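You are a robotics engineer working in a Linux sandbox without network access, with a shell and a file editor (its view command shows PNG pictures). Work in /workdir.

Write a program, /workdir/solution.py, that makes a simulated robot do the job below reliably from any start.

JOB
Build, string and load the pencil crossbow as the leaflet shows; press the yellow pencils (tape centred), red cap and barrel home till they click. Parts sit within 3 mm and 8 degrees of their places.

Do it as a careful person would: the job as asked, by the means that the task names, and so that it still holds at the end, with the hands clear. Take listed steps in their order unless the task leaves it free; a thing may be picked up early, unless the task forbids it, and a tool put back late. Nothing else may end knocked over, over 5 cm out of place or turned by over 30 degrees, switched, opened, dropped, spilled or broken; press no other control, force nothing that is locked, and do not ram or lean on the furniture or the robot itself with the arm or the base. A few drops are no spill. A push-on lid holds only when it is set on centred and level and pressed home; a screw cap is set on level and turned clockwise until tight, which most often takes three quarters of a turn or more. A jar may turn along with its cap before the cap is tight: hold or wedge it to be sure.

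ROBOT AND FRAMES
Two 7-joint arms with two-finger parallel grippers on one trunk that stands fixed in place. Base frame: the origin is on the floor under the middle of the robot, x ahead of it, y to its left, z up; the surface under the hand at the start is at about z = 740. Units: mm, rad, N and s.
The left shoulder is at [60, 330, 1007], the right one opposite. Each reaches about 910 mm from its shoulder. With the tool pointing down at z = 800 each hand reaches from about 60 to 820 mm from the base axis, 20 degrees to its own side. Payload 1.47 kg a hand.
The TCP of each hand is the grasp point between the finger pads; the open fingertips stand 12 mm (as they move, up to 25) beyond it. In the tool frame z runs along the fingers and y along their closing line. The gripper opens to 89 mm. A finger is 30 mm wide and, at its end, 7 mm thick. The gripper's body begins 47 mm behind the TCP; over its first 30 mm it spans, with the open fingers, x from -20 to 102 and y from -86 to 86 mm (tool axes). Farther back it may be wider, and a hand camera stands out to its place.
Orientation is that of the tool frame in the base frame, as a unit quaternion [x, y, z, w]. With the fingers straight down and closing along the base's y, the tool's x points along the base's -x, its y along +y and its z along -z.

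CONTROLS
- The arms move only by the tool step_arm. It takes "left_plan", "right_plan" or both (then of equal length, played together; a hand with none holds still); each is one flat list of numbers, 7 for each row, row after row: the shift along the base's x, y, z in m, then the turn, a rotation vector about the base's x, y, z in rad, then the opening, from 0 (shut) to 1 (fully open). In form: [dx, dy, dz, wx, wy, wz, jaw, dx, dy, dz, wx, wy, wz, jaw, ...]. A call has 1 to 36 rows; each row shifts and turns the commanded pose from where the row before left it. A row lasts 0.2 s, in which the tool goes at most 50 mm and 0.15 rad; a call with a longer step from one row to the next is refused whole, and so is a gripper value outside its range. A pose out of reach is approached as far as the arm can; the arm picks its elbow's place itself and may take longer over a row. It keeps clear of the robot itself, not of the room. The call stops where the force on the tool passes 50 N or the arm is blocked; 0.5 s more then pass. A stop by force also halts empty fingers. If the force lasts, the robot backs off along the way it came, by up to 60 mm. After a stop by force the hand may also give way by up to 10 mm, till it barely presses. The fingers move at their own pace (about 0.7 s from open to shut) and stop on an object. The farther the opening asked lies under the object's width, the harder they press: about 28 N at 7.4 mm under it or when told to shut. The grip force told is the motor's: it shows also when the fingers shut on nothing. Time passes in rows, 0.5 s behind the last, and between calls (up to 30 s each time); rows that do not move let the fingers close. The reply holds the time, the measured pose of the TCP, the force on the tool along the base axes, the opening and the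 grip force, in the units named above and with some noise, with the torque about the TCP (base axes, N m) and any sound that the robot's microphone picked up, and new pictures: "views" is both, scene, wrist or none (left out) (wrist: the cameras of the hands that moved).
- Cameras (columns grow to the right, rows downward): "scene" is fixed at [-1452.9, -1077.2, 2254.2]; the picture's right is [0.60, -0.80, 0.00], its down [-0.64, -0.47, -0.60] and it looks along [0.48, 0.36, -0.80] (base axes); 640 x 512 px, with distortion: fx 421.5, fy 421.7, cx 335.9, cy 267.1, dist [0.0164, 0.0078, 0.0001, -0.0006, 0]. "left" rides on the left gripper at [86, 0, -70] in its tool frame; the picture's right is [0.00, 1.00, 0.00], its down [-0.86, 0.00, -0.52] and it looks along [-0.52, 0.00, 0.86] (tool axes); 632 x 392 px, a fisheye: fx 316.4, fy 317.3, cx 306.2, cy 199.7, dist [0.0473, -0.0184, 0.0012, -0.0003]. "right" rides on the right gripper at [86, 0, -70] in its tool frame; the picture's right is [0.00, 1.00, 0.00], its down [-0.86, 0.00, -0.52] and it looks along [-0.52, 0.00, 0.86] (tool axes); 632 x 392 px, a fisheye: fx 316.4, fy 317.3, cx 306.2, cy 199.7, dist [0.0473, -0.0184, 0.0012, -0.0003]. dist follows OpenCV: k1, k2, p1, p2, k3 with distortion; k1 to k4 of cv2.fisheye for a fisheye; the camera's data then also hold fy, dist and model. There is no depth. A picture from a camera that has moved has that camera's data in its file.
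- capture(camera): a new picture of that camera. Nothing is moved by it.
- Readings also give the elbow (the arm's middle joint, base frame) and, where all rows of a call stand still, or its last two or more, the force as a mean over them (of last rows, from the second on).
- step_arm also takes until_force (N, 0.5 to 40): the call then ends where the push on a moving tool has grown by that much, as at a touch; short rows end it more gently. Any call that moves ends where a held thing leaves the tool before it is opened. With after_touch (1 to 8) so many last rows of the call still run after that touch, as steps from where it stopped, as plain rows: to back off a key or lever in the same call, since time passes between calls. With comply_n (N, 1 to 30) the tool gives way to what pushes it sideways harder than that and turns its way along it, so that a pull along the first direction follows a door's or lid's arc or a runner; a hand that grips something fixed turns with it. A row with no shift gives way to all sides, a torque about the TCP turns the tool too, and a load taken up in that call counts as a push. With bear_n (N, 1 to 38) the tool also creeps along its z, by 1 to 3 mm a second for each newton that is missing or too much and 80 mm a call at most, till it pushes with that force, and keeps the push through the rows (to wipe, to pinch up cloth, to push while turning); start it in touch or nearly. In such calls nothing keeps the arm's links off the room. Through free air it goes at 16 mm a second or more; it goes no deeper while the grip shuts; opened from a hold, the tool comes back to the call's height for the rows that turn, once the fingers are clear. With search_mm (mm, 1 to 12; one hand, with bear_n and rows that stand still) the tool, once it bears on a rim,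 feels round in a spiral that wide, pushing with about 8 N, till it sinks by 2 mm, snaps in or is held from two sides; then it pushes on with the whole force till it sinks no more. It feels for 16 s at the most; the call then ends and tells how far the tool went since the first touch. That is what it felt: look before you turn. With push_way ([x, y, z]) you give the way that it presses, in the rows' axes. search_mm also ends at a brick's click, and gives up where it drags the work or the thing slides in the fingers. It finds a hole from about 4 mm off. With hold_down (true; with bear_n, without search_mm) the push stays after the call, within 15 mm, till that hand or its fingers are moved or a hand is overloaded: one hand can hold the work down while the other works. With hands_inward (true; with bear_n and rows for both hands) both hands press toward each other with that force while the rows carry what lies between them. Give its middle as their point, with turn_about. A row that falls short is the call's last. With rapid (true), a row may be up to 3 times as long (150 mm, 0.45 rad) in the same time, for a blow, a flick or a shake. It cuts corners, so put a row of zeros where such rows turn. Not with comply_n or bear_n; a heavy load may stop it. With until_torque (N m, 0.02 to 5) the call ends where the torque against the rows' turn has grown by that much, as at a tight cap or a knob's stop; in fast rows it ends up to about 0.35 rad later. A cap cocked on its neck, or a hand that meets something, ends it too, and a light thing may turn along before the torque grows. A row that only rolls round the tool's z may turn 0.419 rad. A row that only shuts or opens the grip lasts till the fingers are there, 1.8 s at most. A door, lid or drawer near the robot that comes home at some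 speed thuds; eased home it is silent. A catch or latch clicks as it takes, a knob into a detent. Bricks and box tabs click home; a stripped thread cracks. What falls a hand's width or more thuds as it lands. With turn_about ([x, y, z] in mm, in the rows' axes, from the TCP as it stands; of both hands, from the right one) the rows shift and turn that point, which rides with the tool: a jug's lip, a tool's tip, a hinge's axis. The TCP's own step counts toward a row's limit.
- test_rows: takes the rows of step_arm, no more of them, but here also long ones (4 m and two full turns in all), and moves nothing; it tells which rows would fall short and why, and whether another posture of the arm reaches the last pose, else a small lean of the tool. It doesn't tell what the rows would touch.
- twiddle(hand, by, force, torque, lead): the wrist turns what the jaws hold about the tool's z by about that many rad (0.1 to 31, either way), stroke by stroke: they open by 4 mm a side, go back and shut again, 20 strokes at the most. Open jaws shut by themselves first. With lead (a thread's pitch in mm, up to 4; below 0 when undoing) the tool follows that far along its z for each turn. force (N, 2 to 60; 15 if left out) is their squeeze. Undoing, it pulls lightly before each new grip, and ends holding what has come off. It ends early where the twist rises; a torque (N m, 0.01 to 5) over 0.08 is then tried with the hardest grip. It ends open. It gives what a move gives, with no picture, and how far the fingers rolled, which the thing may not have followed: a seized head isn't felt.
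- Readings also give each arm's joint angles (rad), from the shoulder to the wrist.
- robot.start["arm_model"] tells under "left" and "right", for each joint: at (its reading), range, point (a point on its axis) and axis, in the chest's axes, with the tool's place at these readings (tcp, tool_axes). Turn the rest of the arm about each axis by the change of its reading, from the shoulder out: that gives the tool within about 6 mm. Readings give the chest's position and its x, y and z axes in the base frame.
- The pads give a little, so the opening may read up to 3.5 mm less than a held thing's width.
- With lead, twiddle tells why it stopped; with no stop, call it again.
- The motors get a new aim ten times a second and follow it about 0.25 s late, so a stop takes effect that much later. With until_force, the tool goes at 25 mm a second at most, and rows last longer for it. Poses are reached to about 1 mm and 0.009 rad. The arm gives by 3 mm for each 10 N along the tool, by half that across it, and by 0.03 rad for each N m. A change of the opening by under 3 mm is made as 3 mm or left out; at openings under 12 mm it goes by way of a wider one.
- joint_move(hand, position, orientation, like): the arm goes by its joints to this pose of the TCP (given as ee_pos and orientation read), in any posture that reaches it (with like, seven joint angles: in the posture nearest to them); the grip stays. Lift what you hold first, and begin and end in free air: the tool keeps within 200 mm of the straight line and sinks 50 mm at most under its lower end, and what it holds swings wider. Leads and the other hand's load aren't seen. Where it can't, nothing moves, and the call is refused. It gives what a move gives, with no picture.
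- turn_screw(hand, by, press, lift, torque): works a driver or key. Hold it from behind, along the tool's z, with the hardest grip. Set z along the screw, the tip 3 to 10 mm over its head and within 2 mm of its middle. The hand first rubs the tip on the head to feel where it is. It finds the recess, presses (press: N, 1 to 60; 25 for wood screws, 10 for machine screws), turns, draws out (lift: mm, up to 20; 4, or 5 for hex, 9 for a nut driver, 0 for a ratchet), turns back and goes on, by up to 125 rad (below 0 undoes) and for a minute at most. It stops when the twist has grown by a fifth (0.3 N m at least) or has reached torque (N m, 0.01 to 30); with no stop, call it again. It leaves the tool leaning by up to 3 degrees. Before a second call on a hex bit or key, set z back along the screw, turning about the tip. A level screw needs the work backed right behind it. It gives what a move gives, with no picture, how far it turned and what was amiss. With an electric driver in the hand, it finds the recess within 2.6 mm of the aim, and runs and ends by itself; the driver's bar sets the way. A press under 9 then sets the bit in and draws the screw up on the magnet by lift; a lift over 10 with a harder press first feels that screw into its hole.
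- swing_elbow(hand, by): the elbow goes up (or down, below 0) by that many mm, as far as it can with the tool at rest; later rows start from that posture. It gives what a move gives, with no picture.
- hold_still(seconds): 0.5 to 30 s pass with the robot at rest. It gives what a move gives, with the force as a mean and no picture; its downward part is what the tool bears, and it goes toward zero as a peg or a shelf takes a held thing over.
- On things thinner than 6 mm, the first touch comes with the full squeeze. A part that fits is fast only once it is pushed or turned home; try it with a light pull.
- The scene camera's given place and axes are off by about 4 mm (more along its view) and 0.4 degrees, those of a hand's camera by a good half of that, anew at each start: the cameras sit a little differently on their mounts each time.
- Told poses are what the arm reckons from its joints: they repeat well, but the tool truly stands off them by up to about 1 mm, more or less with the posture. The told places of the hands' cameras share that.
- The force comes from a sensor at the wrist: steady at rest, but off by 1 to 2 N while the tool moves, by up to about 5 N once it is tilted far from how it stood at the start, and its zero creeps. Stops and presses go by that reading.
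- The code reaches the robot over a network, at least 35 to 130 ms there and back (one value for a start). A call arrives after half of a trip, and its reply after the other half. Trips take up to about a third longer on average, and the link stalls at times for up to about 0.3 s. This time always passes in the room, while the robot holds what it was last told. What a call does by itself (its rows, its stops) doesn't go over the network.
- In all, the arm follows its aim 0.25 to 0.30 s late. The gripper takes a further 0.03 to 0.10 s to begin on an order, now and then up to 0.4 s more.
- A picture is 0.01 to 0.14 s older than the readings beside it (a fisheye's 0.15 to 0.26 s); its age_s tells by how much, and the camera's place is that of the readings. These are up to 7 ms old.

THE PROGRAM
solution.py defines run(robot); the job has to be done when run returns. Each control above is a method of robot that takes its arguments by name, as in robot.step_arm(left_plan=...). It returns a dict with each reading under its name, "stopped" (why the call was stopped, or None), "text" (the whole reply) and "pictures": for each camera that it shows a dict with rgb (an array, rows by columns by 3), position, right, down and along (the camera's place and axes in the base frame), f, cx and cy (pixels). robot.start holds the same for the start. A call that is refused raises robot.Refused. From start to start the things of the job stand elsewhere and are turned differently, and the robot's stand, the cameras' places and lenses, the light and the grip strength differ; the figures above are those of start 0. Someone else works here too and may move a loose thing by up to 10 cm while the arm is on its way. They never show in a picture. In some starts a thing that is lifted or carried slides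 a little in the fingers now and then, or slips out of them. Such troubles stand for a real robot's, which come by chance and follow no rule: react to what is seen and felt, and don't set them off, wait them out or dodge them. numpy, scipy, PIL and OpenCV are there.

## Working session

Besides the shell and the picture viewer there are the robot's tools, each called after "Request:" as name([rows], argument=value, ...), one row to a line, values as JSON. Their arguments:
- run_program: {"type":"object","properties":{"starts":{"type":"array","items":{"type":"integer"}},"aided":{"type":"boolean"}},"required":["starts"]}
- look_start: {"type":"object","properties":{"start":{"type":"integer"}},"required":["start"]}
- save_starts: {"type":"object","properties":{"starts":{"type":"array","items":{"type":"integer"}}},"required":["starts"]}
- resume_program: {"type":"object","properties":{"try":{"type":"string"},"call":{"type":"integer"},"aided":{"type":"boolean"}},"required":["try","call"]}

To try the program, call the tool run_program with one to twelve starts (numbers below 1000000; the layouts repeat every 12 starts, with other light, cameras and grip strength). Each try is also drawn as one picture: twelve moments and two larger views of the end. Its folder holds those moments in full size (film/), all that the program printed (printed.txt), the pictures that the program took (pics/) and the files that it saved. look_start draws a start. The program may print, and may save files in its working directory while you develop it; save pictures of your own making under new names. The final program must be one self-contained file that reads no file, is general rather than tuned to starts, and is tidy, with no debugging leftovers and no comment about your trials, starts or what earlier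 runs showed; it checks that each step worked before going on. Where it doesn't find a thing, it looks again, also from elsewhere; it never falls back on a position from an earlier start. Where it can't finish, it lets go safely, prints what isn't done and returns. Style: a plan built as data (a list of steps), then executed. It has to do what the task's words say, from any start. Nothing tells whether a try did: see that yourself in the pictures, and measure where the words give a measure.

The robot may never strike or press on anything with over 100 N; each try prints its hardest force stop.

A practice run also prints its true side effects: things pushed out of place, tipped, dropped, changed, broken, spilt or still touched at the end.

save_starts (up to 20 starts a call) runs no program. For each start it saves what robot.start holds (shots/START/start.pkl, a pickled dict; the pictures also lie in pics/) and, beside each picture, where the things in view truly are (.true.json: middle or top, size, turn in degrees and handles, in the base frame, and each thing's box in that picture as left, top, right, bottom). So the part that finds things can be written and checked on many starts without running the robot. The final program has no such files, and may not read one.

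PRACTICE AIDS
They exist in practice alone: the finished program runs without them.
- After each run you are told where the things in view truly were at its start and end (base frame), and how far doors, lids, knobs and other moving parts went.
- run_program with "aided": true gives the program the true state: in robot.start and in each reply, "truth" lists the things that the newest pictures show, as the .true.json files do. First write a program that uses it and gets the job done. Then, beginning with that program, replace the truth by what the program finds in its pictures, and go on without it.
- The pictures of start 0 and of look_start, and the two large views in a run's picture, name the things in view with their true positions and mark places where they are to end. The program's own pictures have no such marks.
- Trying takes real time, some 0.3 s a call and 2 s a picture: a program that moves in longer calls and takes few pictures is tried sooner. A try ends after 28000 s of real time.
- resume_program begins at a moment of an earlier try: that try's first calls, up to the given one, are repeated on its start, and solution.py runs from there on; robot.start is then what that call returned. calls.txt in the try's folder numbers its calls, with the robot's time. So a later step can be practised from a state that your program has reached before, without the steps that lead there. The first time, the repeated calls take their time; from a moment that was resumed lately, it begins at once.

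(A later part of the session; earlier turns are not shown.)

```bash
cd /workdir && cat src/a_geom.py src/b_models.py hx.py mk.py
```

```text
"""Builds, strings and loads the pencil crossbow.

Every part is found by fitting a solid model of it to the edges in the pictures of the hand cameras.
Lengths are in mm, angles in degrees unless they are rotation vectors, and poses are 4 x 4 matrices.
"""
import collections
import functools
import itertools

import cv2
import numpy as np
from scipy.spatial import ConvexHull
from scipy.spatial.transform import Rotation

HANDS = ("left", "right")
EX, EY, EZ = np.eye(3)


class Failure(Exception):
    """A step that could not be done."""


# ---------------------------------------------------------------- poses

def pose(rotation=None, place=(0, 0, 0)):
    T = np.eye(4)
    if rotation is not None:
        T[:3, :3] = rotation
    T[:3, 3] = place
    return T


def shift(x=0.0, y=0.0, z=0.0):
    return pose(None, (x, y, z))


def rotation(vector):
    return cv2.Rodrigues(np.array(vector, float))[0]


def rotation_vector(R):
    return Rotation.from_matrix(R[:3, :3]).as_rotvec()


def turn(axis, degrees):
    return pose(rotation(np.radians(degrees) * np.asarray(axis, float)))


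def inverse(T):
    return pose(T[:3, :3].T, -T[:3, :3].T @ T[:3, 3])


def apply(T, points):
    return np.asarray(points, float) @ T[:3, :3].T + T[:3, 3]


def unit(v):
    v = np.asarray(v, float)
    return v / np.maximum(np.linalg.norm(v, axis=-1, keepdims=True), 1e-12)


def nudged(T, twist):
    """T shifted by twist[:3] and turned about its own origin by twist[3:], both along the outer axes."""
    return pose(rotation(twist[3:]) @ T[:3, :3], T[:3, 3] + twist[:3])


def twist_between(A, B):
    """The nudge that takes A to B."""
    return np.r_[B[:3, 3] - A[:3, 3], rotation_vector(B[:3, :3] @ A[:3, :3].T)]


def apart(A, B):
    """Distance and angle between two poses."""
    d = twist_between(A, B)
    return np.linalg.norm(d[:3]), np.degrees(np.linalg.norm(d[3:]))


def heading(v):
    return np.degrees(np.arctan2(v[1], v[0]))


def wrap(degrees):
    return (degrees + 180) % 360 - 180


def angle(a, b):
    return np.degrees(np.arccos(np.clip(unit(a) @ unit(b), -1, 1)))


def raised(T, by):
    return shift(z=by) @ T


DOWN = turn(EY, 180)


# ---------------------------------------------------------------- solid models

def box(x0, x1, y0, y1, z0, z1):
    return np.array(list(itertools.product((x0, x1), (y0, y1), (z0, z1))), float)


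def rod(stations, sides=12, phase=0.0):
    """A convex body of revolution about x, from (x, radius) pairs."""
    a = np.radians(phase) + 2 * np.pi * np.arange(sides) / sides
    return np.vstack([np.c_[np.full(sides, x), r * np.cos(a), r * np.sin(a)] for x, r in stations])


def mirrored(pieces, axis):
    return pieces + [p * np.where(np.arange(3) == axis, -1, 1) for p in pieces]


def faces_and_edges(vertices):
    hull = ConvexHull(vertices)
    planes, face = [], []
    for e in hull.equations:
        same = [i for i, p in enumerate(planes) if np.abs(p - e).max() < 1e-4]
        face.append(same[0] if same else len(planes))
        if not same:
            planes.append(e)
    edges = []
    for i, corners in enumerate(hull.simplices):
        for k, j in enumerate(hull.neighbors[i]):
            if j > i and face[i] != face[j]:
                edges.append((corners[k - 1], corners[k - 2], face[i], face[j]))
    return np.array(planes), edges


class Shape:
    """A union of convex pieces, with sample points along its real edges."""

    def __init__(self, pieces, spacing=1.5, crease=40):
        self.pieces = [np.asarray(p, float) for p in pieces]
        self.corners = np.vstack(self.pieces)
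        self.centre = (self.corners.min(0) + self.corners.max(0)) / 2
        self.half = np.ptp(self.corners, axis=0) / 2
        self.radius = np.linalg.norm(self.corners - self.centre, axis=1).max()
        solids = [faces_and_edges(p) for p in self.pieces]
        self.planes = np.vstack([s[0] for s in solids])
        self.first = np.cumsum([0] + [len(s[0]) for s in solids[:-1]])
        volumes = [ConvexHull(p).volume for p in self.pieces]
        self.weight_centre = np.average([p.mean(0) for p in self.pieces], axis=0, weights=volumes)
        rows, offset = [], 0
        for vertices, (planes, edges) in zip(self.pieces, solids):
            for a, b, f, g in edges:
                length = np.linalg.norm(vertices[b] - vertices[a])
                count = int(round(length / max(spacing, length / 40)))
                rows += [np.r_[offset + a, offset + b, (k + .5) / count, planes[f, :3], planes[g, :3]]
                         for k in range(count)]
            offset += len(vertices)
        rows = np.array(rows)
        a, b = self.corners[rows[:, 0].astype(int)], self.corners[rows[:, 1].astype(int)]
        points, along, n1, n2 = a + (b - a) * rows[:, 2:3], unit(b - a), rows[:, 3:6], rows[:, 6:9]
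        ring = np.radians(np.arange(3.7, 360, 10))
        around = np.cos(ring)[:, None, None] * n1 + np.sin(ring)[:, None, None] * np.cross(along, n1)
        filled = (self.depth(points + 0.12 * around) > 0).mean(0)
        alone = 0.5 - np.arccos(np.clip((n1 * n2).sum(1), -1, 1)) / (2 * np.pi)
        hollow = (filled > 0.56) & (filled < 0.9)
        keep = hollow | (filled < 0.44) | (np.abs(filled - alone) < 0.03) & (alone > 0.4)
        keep &= ~np.tril(np.linalg.norm(points[:, None] - points, axis=2) < 0.3 * spacing, -1)[:, keep].any(1) | (alone > 0.4)
        self.points, self.along, self.n1, self.n2 = points[keep], along[keep], n1[keep], n2[keep]
        self.sharp = (hollow | (alone < 0.5 - crease / 360))[keep]
        self.hollow = hollow[keep]
        self.skin = np.vstack([self.corners, self.points])

    def depth(self, points):
        """How far inside the shape the points are; outside, minus a lower bound of the distance."""
        d = points @ self.planes[:, :3].T + self.planes[:, 3]
        return -np.maximum.reduceat(d, self.first, axis=-1).min(-1)

    def hides(self, points, eye):
        """Whether the shape stands between each point and the eye."""
        at = points @ self.planes[:, :3].T + self.planes[:, 3]
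        rate = (eye - points) @ self.planes[:, :3].T
        rate = np.where(np.abs(rate) < 1e-9, 1e-9, rate)
        t = -(at + 0.03) / rate
        enter = np.maximum.reduceat(np.where(rate < 0, t, 0), self.first, axis=-1)
        leave = np.minimum.reduceat(np.where(rate > 0, t, 1), self.first, axis=-1)
        return (np.maximum(enter, 0) < np.minimum(leave, 1)).any(-1)


# ---------------------------------------------------------------- the parts, the jig and the hand

TABLE = 740.0
BOARD = 9.0
JIG_TOP = 26.0
RACK_RESTS = [(x, y, 7.5, 23.3) for x in (-80, -40, 0, 40) for y in (-40, 60)] + [
    (80, 45, 7.5, 23.7), (80, 95, 7.5, 23.7), (80, -94.4, 9.3, 23.1), (80, -20, 5, 26.5)]
TRAY_RESTS = [(-43, -121.5, 6.5, 19.4), (-43, 121.5, 6.5, 19.4)]


def prism(outline, y0, y1):
    """An outline of (x, z) pairs, drawn out along y."""
    return np.array([[x, y, z] for x, z in outline for y in (y0, y1)], float)


def swapped(pieces, order):
    return [p[:, order] for p in pieces]


def sleeve(length, outer, inner, bottom=None):
    """A square tube along x with a chamfered mouth; with a bottom, its -x end is shut."""
    def wall(out, hole, half):
        rear = [(-length, hole + 1.1), (1.1 - length, hole)] if bottom is None else [(-length, hole)]
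        return prism([(-length, out), (length, out), (length, hole + 1.1), (length - 1.1, hole)] + rear, -half, half)

    pieces = mirrored([wall(outer[1], inner[1], outer[0])], 2)
    pieces += mirrored(swapped([wall(outer[0], inner[0], outer[1])], [0, 2, 1]), 1)
    return pieces + ([] if bottom is None else [box(-length, bottom, -inner[0], inner[0], -inner[1], inner[1])])


def jig_shape():
    """Its origin is on the table under the saddle, and x points the way the crossbow shoots."""
    rim = prism([(14.5, 48), (18.5, 48), (18.5, 52.5), (15.65, 52.5), (14.5, 51.35)], -18.5, 18.5)
    clip = prism([(8.65, 53), (11.9, 53), (11.9, 59.8), (10.35, 59.8), (8.65, 57)], 30.3, 38.1)
    pieces = [box(-165, 75, -87.5, 87.5, 0, 26.1), box(-18.5, 18.5, -18.5, 18.5, 26.1, 48),
              box(24.8, 56.1, -8.9, 8.9, 26.1, 67.7), box(-91.4, -81.6, -12.4, 12.4, 26.1, 60)]
    sides = [box(-11.9, 11.9, 30.3, 38.1, 26.1, 53), box(-91.4, -81.6, 8.8, 12.4, 60, 65.7)]
    return Shape(pieces + mirrored([rim], 0) + mirrored(swapped([rim], [1, 0, 2]) + sides + mirrored([clip], 0), 1))


def board_shape(rests):
    """A board with rests on it, each given as x, y, half width and height."""
    return Shape([box(-110, 110, -150, 150, 0, BOARD)] +
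                 [box(x - half, x + half, y - 3.2, y + 3.2, BOARD, top) for x, y, half, top in rests])


def saddle_shape():
    return Shape([box(-14, 14, -14, 14, 0, 5)] + mirrored(mirrored([box(9, 14, 9, 14, 5, 19.5)], 0), 1), 1.2)


def cap_shape():
    side = [box(-17.1, 17.1, 14.85, 17.1, 0, 5.9), box(8.5, 20.55, 4.6, 7.4, 9.2, 16.2),
            box(43.4, 55.2, 4.6, 7.4, 9.2, 16.2), box(5.8, 8.5, 2.5, 7.4, 9.2, 16.2)]
    side += mirrored([box(14.55, 17.1, 9.1, 14.85, 0, 5.9)], 0)
    return Shape([box(-17.1, 17.1, -17.1, 17.1, 5.9, 9.2), box(17.1, 55.2, -7.4, 7.4, 5.9, 9.2)] + mirrored(side, 1), 1.2)


def peg_shape():
    upper = prism([(-44.2, 20.75), (-7.5, 18.8), (20, 18.4), (27.7, 16.9), (27.7, 14.3), (21.6, 12.25),
                   (-7.5, 12.25), (-44.2, 18.5)], -4.65, 4.65)
    lower = upper * [1, 1, -1] + [0, 0, 24.5]
    return Shape(sleeve(12.8, (10.85, 6.1), (8.45, 3.8), -9.9) + [upper, lower, box(-5.4, 4.8, -5.75, 5.75, 6.1, 20.4)], 1.2)


def tip_shape():
    upright = shift(-5.45) @ turn(EY, -90)
    pin = [apply(upright, rod([(6.7, 2.8), (21.15, 2.8)])), apply(upright, rod([(17.7, 3.6), (19.9, 3.6)]))]
    return Shape(sleeve(11.5, (11.5, 6.7), (8.45, 3.8), -9.15) + pin, 1.2)


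SHAPES = {
    "jig": jig_shape(),
    "rack": board_shape(RACK_RESTS),
    "tray": board_shape(TRAY_RESTS),
    "label": Shape([box(13, 99, -144, -130, BOARD - 1, BOARD)]),
    "leaflet": Shape([prism([(0, 0), (147, 264), (294, 0)], -211.3, 211.3)]),
    "saddle": saddle_shape(),
    "cap": cap_shape(),
    "band": Shape(sleeve(7.1, (10.9, 6.1), (8.4, 3.8)), 1.0),
    "peg": peg_shape(),
    "tip": tip_shape(),
    "yellow": Shape([rod([(-87.5, 4), (87.5, 4)], 6), rod([(-14, 4.02), (14, 4.02)], 6)]),
    "green": Shape([rod([(-87.5, 4), (87.5, 4)], 6)]),
    "barrel": Shape([rod([(-40, 3.95), (40, 3.95)], 16)]),
    "dart": Shape([rod([(-79.7, 1.45), (0, 1.45)]), rod([(0, 5.95), (11.9, 5.95), (14.3, 4.9), (16.7, 3.1)], 16)], 1.2),
}
SYMMETRIES = {kind: [np.eye(4)] for kind in SHAPES}
SYMMETRIES["saddle"] = [turn(EZ, a) for a in (0, 90, 180, 270)]
SYMMETRIES["band"] = [np.eye(4)] + [turn(axis, 180) for axis in (EX, EY, EZ)]
SYMMETRIES["yellow"] = SYMMETRIES["green"] = SYMMETRIES["barrel"] = [np.eye(4), turn(EZ, 180)]


def fingertip(opening):
    """How far the fingertips stand beyond the TCP."""
    return np.interp(opening, [0, 13, 22, 31, 45, 67, 89], [24.6, 25.3, 25.1, 25.0, 23.4, 19.5, 12.2])


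@functools.lru_cache(None)
def fingers_at(opening):
    gap, end = opening / 2, fingertip(opening)
    plate = [(s * x, z) for s in (-1, 1) for x, z in ((16, end - 45), (16, end - 2.3), (13.7, end))]
    pad = [(s * x, z) for s in (-1, 1) for x, z in ((14.6, end - 39), (14.6, end - 3.4), (12.3, end - 1.1))]
    return Shape(mirrored([prism(plate, gap + 1.9, gap + 6.75), prism(pad, gap, gap + 1.9)], 1))


def fingers(opening):
    return fingers_at(round(2 * max(opening, 0)) / 2)


@functools.lru_cache(None)
def knuckles(opening):
    """The fingers' parts behind their plates."""
    gap, end = opening / 2, fingertip(opening)
    return Shape(mirrored([box(-10.5, 10.5, gap + 6.75, gap + 11.5, end - 45, end - 9), box(-17, 17, 0, gap + 28, -47, end - 45)], 1), 3)


@functools.lru_cache(None)
def palm(opening):
    """The gripper's body with its camera and the wrist, a little larger than they are."""
    wide = 65 + 0.27 * opening
    return Shape([box(-24, 24, -wide, wide, -77, -45), box(-44, 44, -wide, wide, -150, -75), box(24, 108, -24, 24, -107, -45),
                  apply(turn(EY, 90), rod([(150, 57), (290, 57)], 8))], 8)


def hand_shapes(opening):
    return [fingers(opening), knuckles(round(opening)), palm(30 * np.ceil(opening / 30))]
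import pickle, time, os, sys, traceback
np.set_printoptions(suppress=True,precision=2,linewidth=170)
NAMES={'saddle':'cross saddle','cap':'cross cap','tip':'string tip','band':'wound band','peg':'banded clothes peg','yellow':'taped pencil','green':'stock pencil','barrel':'short barrel','dart':'eraser-tipped dart'}
_H={}
def log(*a):
    if 'f' not in _H: _H['f']=open('log.txt','a')
    r=_H.get('robot'); print(f"{r.n:4d}" if r else '',*a,file=_H['f'],flush=True)
    if a and a[0]=='FAILURE': print(r.n,*a)
def rel(A,B):
    d=twist_between(np.eye(4),inverse(A)@B); return np.r_[d[:3],np.degrees(d[3:])]
def TRUTH(part):
    r=_H.get('robot'); ts=[t for t in (r.lasttruth if r else []) if NAMES[part.kind] in t['name']]
    if not ts: return ''
    t=min(ts,key=lambda t:np.linalg.norm(np.array(t['centre'])-part.middle()))
    return f"ERR {part.middle()-t['centre']} true yaw {t.get('yaw')} tilt {t.get('tilt')}"
def DESCRIBE(c):
    if c is None: return None
    U=c.T@c.grip.tool; V=c.seat.poses[-1]@c.grip.tool
    return f"{c.arm.hand} cost {c.cost:.2f} w {c.grip.width} open {c.opening} drop {c.drop} tip {apply(c.grip.tool,[0,0,fingertip(c.grip.width)])} lean {angle(U[:3,2],-EZ):.0f}>{angle(V[:3,2],-EZ):.0f} yaw {stance(U)[6]:.0f}>{stance(V)[6]:.0f} seatcost {c.seat.cost:.1f}"
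def WHERE():
    return '>'.join(f.name for f in traceback.extract_tb(sys.exc_info()[2])[1:])
class Proxy:
    def __init__(s,r,n=0): s.r=r; s.n=n; s.start=r.start; s.Refused=r.Refused; s.lasttruth=[]; s.note(r.start); s.times=collections.Counter(); s.clock=r.start['clock']
    def note(s,rep):
        if rep.get('truth'): s.lasttruth=rep['truth']
    def __getattr__(s,k):
        f=getattr(s.r,k)
        def g(**kw):
            s.n+=1; rep=f(**kw); s.note(rep)
            if k!='capture' and k!='test_rows':
                extra={a:b for a,b in rep.items() if not a.startswith(('left_','right_','chest','stopped in','stops so')) and 'joints allow' not in a and a not in('text','pictures','truth','clock') and b is not None}
                if 'by as much' in extra.get('stopped',''): del extra['stopped']
                if extra: log('   #',rep['clock'],str(extra)[:300])
            if k=='test_rows' and 'every row' not in rep['text']: log('   #',rep['text'][:200])
            return rep
        return g
_look=Arm.look
def look(self):
    v=_look(self); n=_H['robot'].n; tag=sys._getframe(1).f_code.co_name
    if tag=='inspect': tag=sys._getframe(2).f_code.co_name
    pickle.dump(dict(hand=v.hand,told=v.mount.told,merr=v.mount.error,wood=v.mount.wood,rgb=v.rgb,focal=v.focal,middle=v.middle,dist=v.dist,reading=v.reading,error=v.error,opening=v.opening,truth=_H['robot'].lasttruth,
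        bodies=[(b.kind,b.T) for b in _H['cell'].bodies()],load=self.load and (self.load.kind,self.load.T)),open(f'k_{n:04d}_{tag.replace("_","")}.pkl','wb'))
    return v
Arm.look=look
class _P(pickle.Pickler):
    def persistent_id(s,o):
        if isinstance(o,Shape): return ('shape',[k for k,v in SHAPES.items() if v is o][0])
        if isinstance(o,Proxy): return ('robot',0)
        if o is _Cell: return ('class','_Cell')
        if isinstance(o,type) and globals().get(o.__name__) is o: return ('class',o.__name__)
        if o is _H['cell'].rig.reply: return ('reply',0)
class _U(pickle.Unpickler):
    def persistent_load(s,p):
        return SHAPES[p[1]] if p[0]=='shape' else _H['robot'] if p[0]=='robot' else _H['robot'].start if p[0]=='reply' else globals()[p[1]]
_perform=perform
def perform(cell,action,name):
    k=PLAN.index((action,name)); r=_H['robot']
    if k<_H['first']: return None
    if k>=STOP_AT or r.n>MAX_CALLS: return 'dev stop'
    if k>_H['first']:
        _P(open(f'cp_{k:02d}.pkl','wb')).dump((cell,r.n,k,{h:cell.rig.reply[h] for h in cell.rig.reply if h not in('pictures',)})); log('CHECKPOINT',k,'cpu',round(time.process_time()))
    return _perform(cell,action,name)
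_Cell=Cell; _run=run
def run(robot):
    global Cell
    r=_H['robot']=Proxy(robot); _H['first']=0
    if robot.start['clock']>1:
        cell,r.n,_H['first'],reply=_U(open(open('/workdir/resume.txt').read().strip(),'rb')).load()
        cell.rig.reply=dict(reply,**robot.start)
    else: cell=_Cell(r,[kind for kind,_ in SEATS.values()])
    _H['cell']=cell; Cell=lambda *a:cell
    try: _run(r)
    except Exception:
        log(traceback.format_exc()); print(traceback.format_exc()[-700:])
    log('END',cell.rig.reply['clock'],'cpu',round(time.process_time())); print('calls',r.n,'cpu',round(time.process_time()))
"""mk.py final | mk.py [STOP_AT [MAX_CALLS]] [extra.py ...] -> solution.py"""
import sys,glob,re
parts=[open(f).read().strip('\n') for f in sorted(glob.glob('/workdir/src/*.py'))]
args=sys.argv[1:]
if args==['final']:
    text='\n\n\n'.join(parts)+'\n'
    text=re.sub(r'(?m)^\s*?log\(.*\n','',text) if False else ''.join(l for l in text.splitlines(True) if not l.lstrip().startswith('log('))
    text=text.replace(' as refusal:',':')
else:
    nums=[int(a) for a in args if a.isdigit()]+[None]*2
    text='\n\n\n'.join(parts+[f'STOP_AT={nums[0] or 99}; MAX_CALLS={nums[1] or 9000}',open('/workdir/hx.py').read()]+[open(a).read() for a in args if not a.isdigit()])+'\n'
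compile(text,'s','exec')
open('/workdir/solution.py','w').write(text)
```

```bash
cd /workdir && cat src/c_fit.py
```

```text
# ---------------------------------------------------------------- cameras

class Mount:
    """Where a hand's camera sits, with the errors found by calibration."""

    # shift and turn on the hand, focal length, principal point, offset of the arm's reckoning
    SPREAD = np.array([2.5] * 3 + [0.005] * 3 + [0.004, 2.5, 2.5] + [0.6] * 3)

    def __init__(self, tool, picture):
        self.told = inverse(tool) @ camera_pose(picture)
        self.error = np.zeros(12)
        self.wood = np.array([0.03, -0.25])

    def place(self):
        return nudged(self.told, self.error[:6])

    def true_tool(self, reading):
        return shift(*self.error[9:]) @ reading

    def reading_for(self, tool):
        return shift(*-self.error[9:]) @ tool


def camera_pose(picture):
    axes = np.array([picture["right"], picture["down"], picture["along"]], float).T
    return pose(Rotation.from_matrix(axes).as_matrix(), picture["position"])


class View:
    """One picture of a hand camera."""

    SPREAD = np.array([0.35] * 3 + [0.0015] * 3)

    def __init__(self, hand, mount, picture, tcp, opening):
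        self.hand, self.mount, self.opening = hand, mount, opening
        self.rgb = np.ascontiguousarray(picture["rgb"])
        self.smooth = cv2.GaussianBlur(255 * (self.rgb.astype(np.float32) / 255) ** 1.6, (0, 0), 0.7)
        self.size = np.array(self.rgb.shape[1::-1])
        self.focal = np.array([picture["f"], picture["fy"]])
        self.middle = np.array([picture["cx"], picture["cy"]])
        self.dist = np.array(picture["dist"], float)
        self.reading = pose(camera_pose(picture)[:3, :3] @ mount.told[:3, :3].T, tcp)
        self.error = np.zeros(6)
        self.maps = {}

    def tool(self):
        return nudged(self.mount.true_tool(self.reading), self.error)

    def camera(self):
        return self.tool() @ self.mount.place()

    def eye(self):
        return self.camera()[:3, 3]

    def bend(self, theta):
        t, k = theta * theta, self.dist
        return 1 + t * (k[0] + t * (k[1] + t * (k[2] + t * k[3])))

    def project(self, points):
        q = apply(inverse(self.camera()), points)
        r = np.maximum(np.hypot(q[..., 0], q[..., 1]), 1e-9)
        theta = np.arctan2(r, q[..., 2])
        lens = self.mount.error[6:9]
        scale = theta * self.bend(np.minimum(theta, 1.4)) / r * (1 + lens[0])
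        return self.middle + lens[1:] + self.focal * q[..., :2] * scale[..., None]

    def rays(self, pixels):
        lens = self.mount.error[6:9]
        xy = (np.asarray(pixels, float) - self.middle - lens[1:]) / self.focal / (1 + lens[0])
        d = np.maximum(np.linalg.norm(xy, axis=-1), 1e-9)
        theta = d
        for _ in range(5):
            theta = d / self.bend(theta)
        q = np.concatenate([xy * (np.sin(theta) / d)[..., None], np.cos(theta)[..., None]], -1)
        return q @ self.camera()[:3, :3].T

    def at_height(self, pixels, z):
        d, eye = self.rays(pixels), self.eye()
        return eye + d * ((z - eye[2]) / np.minimum(d[..., 2], -1e-3))[..., None]

    def inside(self, pixels, margin=4):
        near_middle = np.linalg.norm((pixels - self.middle) / self.focal, axis=-1) < 1.08
        return ((pixels > margin) & (pixels < self.size - 1 - margin)).all(-1) & near_middle


def sample(image, pixels):
    m = np.asarray(pixels, np.float32)
    flat = m.reshape(-1, 2)
    count = len(flat)
    flat = np.resize(flat, (-(-max(count, 1) // 256), 256, 2)) if count else np.zeros((1, 256, 2), np.float32)
    out = cv2.remap(image, flat, None, cv2.INTER_LINEAR, borderMode=cv2.BORDER_REPLICATE)
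    return out.reshape((-1,) + image.shape[2:])[:count].reshape(m.shape[:-1] + image.shape[2:])


# ---------------------------------------------------------------- fitting models to edges

LOOSE = np.array([30.0] * 3 + [0.5] * 3)
BLUR_SPREAD = 0.25  # pixels by which blur and shading may swell or shrink an outline


class Body:
    """A shape at a pose: in the base frame, or in a tool's frame where a hand is named.

    spread says how far a fit may move it, in its own axes; None leaves it where it is.
    """

    def __init__(self, shape, T, spread=None, hand=None, colour=None):
        self.shape, self.T, self.hand, self.colour = shape, T, hand, colour
        self.spread = None if spread is None else np.array(spread, float)
        self.score = self.support = self.swell = self.agreement = self.merit = 0.0

    def middle(self):
        return apply(self.T, self.shape.centre)

    def heights(self):
        z = self.shape.corners @ self.T[2, :3] + self.T[2, 3]
        return z.min(), z.max()

    def seen_at(self, view):
        if self.hand is None:
            return self.T
        return view.tool() @ self.T if self.hand == view.hand else None


def in_line(eye, a, size_a, b, size_b):
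    """Whether two balls may overlap as seen from the eye."""
    widths = [np.degrees(np.arcsin(size / d)) if size < d else 180
              for size, d in ((size_a, np.linalg.norm(a - eye)), (size_b, np.linalg.norm(b - eye)))]
    return angle(a - eye, b - eye) < sum(widths)


def visible_edges(view, body, others, most=None):
    """Indices of the body's edge samples that the view shows, and which of them lie on its outline."""
    T, s, eye = body.seen_at(view), body.shape, view.eye()
    local = apply(inverse(T), eye)
    to_eye = unit(local - s.points)
    f1, f2 = (to_eye * s.n1).sum(1), (to_eye * s.n2).sum(1)
    outline = (f1 * f2 < 0) & ~s.hollow
    index = np.flatnonzero((outline | s.sharp & (np.maximum(f1, f2) > 0)) & view.inside(view.project(apply(T, s.points))))
    index = index[::1 + len(index) // (most or 9999)]
    index = index[~s.hides(s.points[index], local)]
    for other in others:
        O = None if other is body else other.seen_at(view)
        if O is not None and len(index) and in_line(eye, apply(T, s.centre), s.radius, apply(O, other.shape.centre), other.shape.radius):
            back = inverse(O)
            index = index[~other.shape.hides(apply(back @ T, s.points[index]), apply(back, eye))]
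    return index, outline[index]


def find_edges(view, pixels, normals, reach, likeness=None, outward=None):
    """Looks across each expected edge. Gives the offset of the edge found, and how much it counts."""
    steps = np.arange(-reach - 1, reach + 1.01, 0.5)
    line = pixels[:, None] + normals[:, None] * steps[:, None]
    side = np.c_[-normals[:, 1], normals[:, 0]][:, None]
    profile = sum(sample(view.smooth, line + k * side) for k in (-1.5, 0, 1.5)) / 3
    slope = np.linalg.norm(profile[:, 2:] - profile[:, :-2], axis=2)
    contrast = 0.65 * slope / (profile[:, 1:-1].mean(2) + 20)
    peak = (slope[:, 1:-1] >= slope[:, 2:]) & (slope[:, 1:-1] >= slope[:, :-2])
    worth = peak * np.sqrt(contrast[:, 1:-1]) * np.exp(-0.5 * (steps[2:-2] / (0.7 * reach)) ** 2)
    if likeness is not None:
        out = (normals * outward[:, None] * 2.0)[:, None]
        within, beyond = sample(likeness, line[:, 2:-2] - out), sample(likeness, line[:, 2:-2] + out)
        agrees = np.where(outward[:, None] != 0, 0.15 + 0.5 * within + np.clip(within - beyond, 0, 1), 0.3 + within)
        worth = worth * agrees
    row, j = np.arange(len(pixels)), worth.argmax(1) + 1
    a, b, c = slope[row, j - 1], slope[row, j], slope[row, j + 1]
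    offset = steps[j + 1] + 0.5 * np.clip(0.5 * (a - c) / np.minimum(a - 2 * b + c, -1e-6), -1, 1)
    return offset, np.clip((contrast[row, j] - 0.015) / 0.05, 0, 1) * (worth.max(1) > 0)


def expected_edges(view, body, others, most=None):
    """The body's edge samples in the picture: indices, pixels, normals, outward sides, and shares of a full sample."""
    index, outline = visible_edges(view, body, others, most)
    T, s = body.seen_at(view), body.shape
    points = s.points[index]
    pixels, along, out = view.project(apply(T, [points, points + 0.1 * s.along[index], points + 0.1 * (s.n1 + s.n2)[index]]))
    along = along - pixels
    normals = unit(np.c_[-along[:, 1], along[:, 0]])
    outward = np.sign(((out - pixels) * normals).sum(1)) * outline
    share = np.linalg.norm(along, axis=1) / (0.1 * view.focal[0]) * np.linalg.norm(apply(T, points) - view.eye(), axis=1)
    return index, pixels, normals, outward, np.clip(share, 0, 1)


def measure(view, body, others, reach):
    """As expected_edges, but with the pixels at which edges were found, and with their weights."""
    index, pixels, normals, outward, share = expected_edges(view, body, others)
    if not len(index):
        return None
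    likeness = colour_map(view, body.colour) if body.colour in HUES else None
    offset, weight = find_edges(view, pixels, normals, reach, likeness, outward)
    return index, pixels + normals * offset[:, None], normals, outward, weight, share


def edge_field(view, colour, blur):
    """Blurred edge strength by doubled direction, and the gradient of the colour's likeness."""
    if (colour, blur) not in view.maps:
        gx, gy = (cv2.Sobel(view.smooth, -1, *d, scale=0.125) / (view.smooth.mean(2, keepdims=True) + 20) for d in ((1, 0), (0, 1)))
        doubled = np.dstack([(gx * gx - gy * gy).sum(2), 2 * (gx * gy).sum(2)])
        power = np.linalg.norm(doubled, axis=2, keepdims=True)
        like = colour_map(view, colour) if colour in HUES else np.zeros(view.rgb.shape[:2], np.float32)
        field = np.dstack([doubled / (power + 0.05 ** 2)] + [cv2.Sobel(like, -1, *d, scale=0.5) for d in ((1, 0), (0, 1))])
        view.maps[colour, blur] = cv2.GaussianBlur(field, (0, 0), blur) * blur / 1.5
    return view.maps[colour, blur]


def align(body, views, shifts, screens=(), most=120, blur=1.5):
    """Moves the body by that one of the shifts (outer axes) with which its edges agree best. Gives the agreement."""
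    votes, total = np.zeros(len(shifts)), 1e-6
    for view in views:
        _, pixels, n, outward, share = expected_edges(view, body, list(screens) + own_fingers(view, [body]), most)
        centre = apply(body.seen_at(view), body.shape.centre)
        moves = shifts if body.hand is None else shifts @ view.tool()[:3, :3].T
        field = sample(edge_field(view, body.colour, blur), pixels + (view.project(centre + moves) - view.project(centre))[:, None])
        wanted = np.c_[n[:, 0] ** 2 - n[:, 1] ** 2, 2 * n[:, 0] * n[:, 1], -n * outward[:, None]] * share[:, None]
        votes += field.reshape(len(shifts), -1) @ wanted.ravel()
        total += share.sum()
    votes = votes / total - 0.001 * np.linalg.norm(shifts, axis=1)
    body.T = shift(*shifts[votes.argmax()]) @ body.T
    return votes.max()


def grid(*spans, step=1.0):
    return np.array(list(itertools.product(*[step * np.arange(-round(s / step), round(s / step) + 1) for s in spans])))


def own_fingers(view, bodies):
    """The fingers of the view's hand as a screen, unless they are among the bodies."""
    shape = fingers(view.opening)
    return [] if any(b.shape is shape and b.hand == view.hand for b in bodies) else [Body(shape, np.eye(4), hand=view.hand)]


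def fit(bodies, views, reaches=(6, 4, 2.5, 1.5), screens=(), calibrate=False, settle=True):
    """Moves the bodies, and the views a little, until the models lie on the pictures' edges.

    screens are bodies that only hide things. Each body's score is the share of its edges that were found.
    """
    slots, spreads = {}, []
    mounts = list({id(v.mount): v.mount for v in views}.values()) if calibrate else []
    movers = [b for b in bodies if b.spread is not None]
    for thing in movers + (list(views) if settle else []) + mounts:
        slots[id(thing)] = len(spreads)
        spreads += list(thing.spread) + [BLUR_SPREAD] if isinstance(thing, Body) else list(thing.SPREAD)
    prior = 1 / np.array(spreads) ** 2
    starts = {id(b): b.T for b in movers}
    everything = list(bodies) + list(screens)
    for reach in reaches:
        found = []
        for view in views:
            others = everything + own_fingers(view, bodies)
            found += [(view, b, measure(view, b, others, reach)) for b in bodies if b.seen_at(view) is not None]
        found = [f for f in found if f[2] is not None]
        for tolerance in (max(0.6, reach / 2), max(0.5, reach / 4)):
            state = np.zeros(len(prior))
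            for b in movers:
                state[slots[id(b)]:][:7] = np.r_[twist_between(np.eye(4), inverse(starts[id(b)]) @ b.T), b.swell]
            for thing in (list(views) if settle else []) + mounts:
                state[slots[id(thing)]:][:len(thing.error)] = thing.error
            H, g = np.diag(prior), prior * state
            tally = {id(b): np.array([0.0, 1e-6]) for b in bodies}
            for view, body, (index, pixels, normals, outward, weight, share) in found:
                residual, columns, J = linearise(view, body, index, pixels, normals, outward, slots)
                w = weight * share / (1 + (residual / tolerance) ** 2) ** 2
                H[np.ix_(columns, columns)] += J.T @ (J * w[:, None])
                g[columns] += J.T @ (residual * w)
                tally[id(body)] += (weight * share * np.exp(-0.5 * (residual / 0.7) ** 2)).sum(), share.sum()
            step = -np.linalg.solve(H, g)
            for b in movers:
                b.T = b.T @ nudged(np.eye(4), step[slots[id(b)]:][:6])
                b.swell += step[slots[id(b)] + 6]
            for thing in (list(views) if settle else []) + mounts:
                thing.error = thing.error + step[slots[id(thing)]:][:len(thing.error)]
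    for b in bodies:
        b.score, b.support = tally[id(b)][0] / tally[id(b)][1], tally[id(b)][1]
    return bodies[0]


def linearise(view, body, index, pixels, normals, outward, slots):
    """Residuals in pixels, and their derivatives by the unknowns that have a slot."""
    T, tool = body.seen_at(view), view.tool()
    X = apply(T, body.shape.points[index])
    probe = view.project(X + 0.01 * np.vstack([np.zeros(3), np.eye(3)])[:, None])
    residual = ((probe[0] - pixels) * normals).sum(1) + body.swell * outward
    g = ((probe[1:] - probe[0]) * normals).sum(2).T / 0.01
    free = float(body.hand is None)
    columns, blocks = [], [np.zeros((len(X), 0))]

    def add(thing, *parts):
        if id(thing) in slots:
            blocks.extend(parts)
            columns.extend(slots[id(thing)] + np.arange(sum(p.shape[1] for p in parts)))

    add(body, g @ T[:3, :3], np.cross(X - T[:3, 3], g) @ T[:3, :3], outward[:, None])
    add(view, -g * free, -np.cross(X - tool[:3, 3], g) * free)
    add(view.mount, -g @ tool[:3, :3], -np.cross(X - view.eye(), g) @ tool[:3, :3],
        ((probe[0] - view.middle) * normals).sum(1, keepdims=True), normals, -g * free)
    return residual, np.array(columns, int), np.hstack(blocks)


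def calibrate(jig, views):
    """Finds the errors of the cameras, and the jig's pose, from pictures of the jig and the open fingers."""
    for view in views:
        alone = Body(jig.shape, jig.T, (8, 8, 8, 0.02, 0.02, 0.02))
        align(alone, [view], grid(14, 14, 0), most=400)
        fit([alone], [view], (6, 5, 4, 3, 2), settle=False)
        view.error = twist_between(view.mount.true_tool(view.reading), jig.T @ inverse(alone.T) @ view.tool())
    fit([jig], views, (2, 2, 2), calibrate=True)
    hands = [Body(fingers(v.opening), np.eye(4), hand=v.hand) for v in {v.hand: v for v in views}.values()]
    return fit([jig] + hands, views, (6, 4, 3, 2, 1.5), calibrate=True)
```

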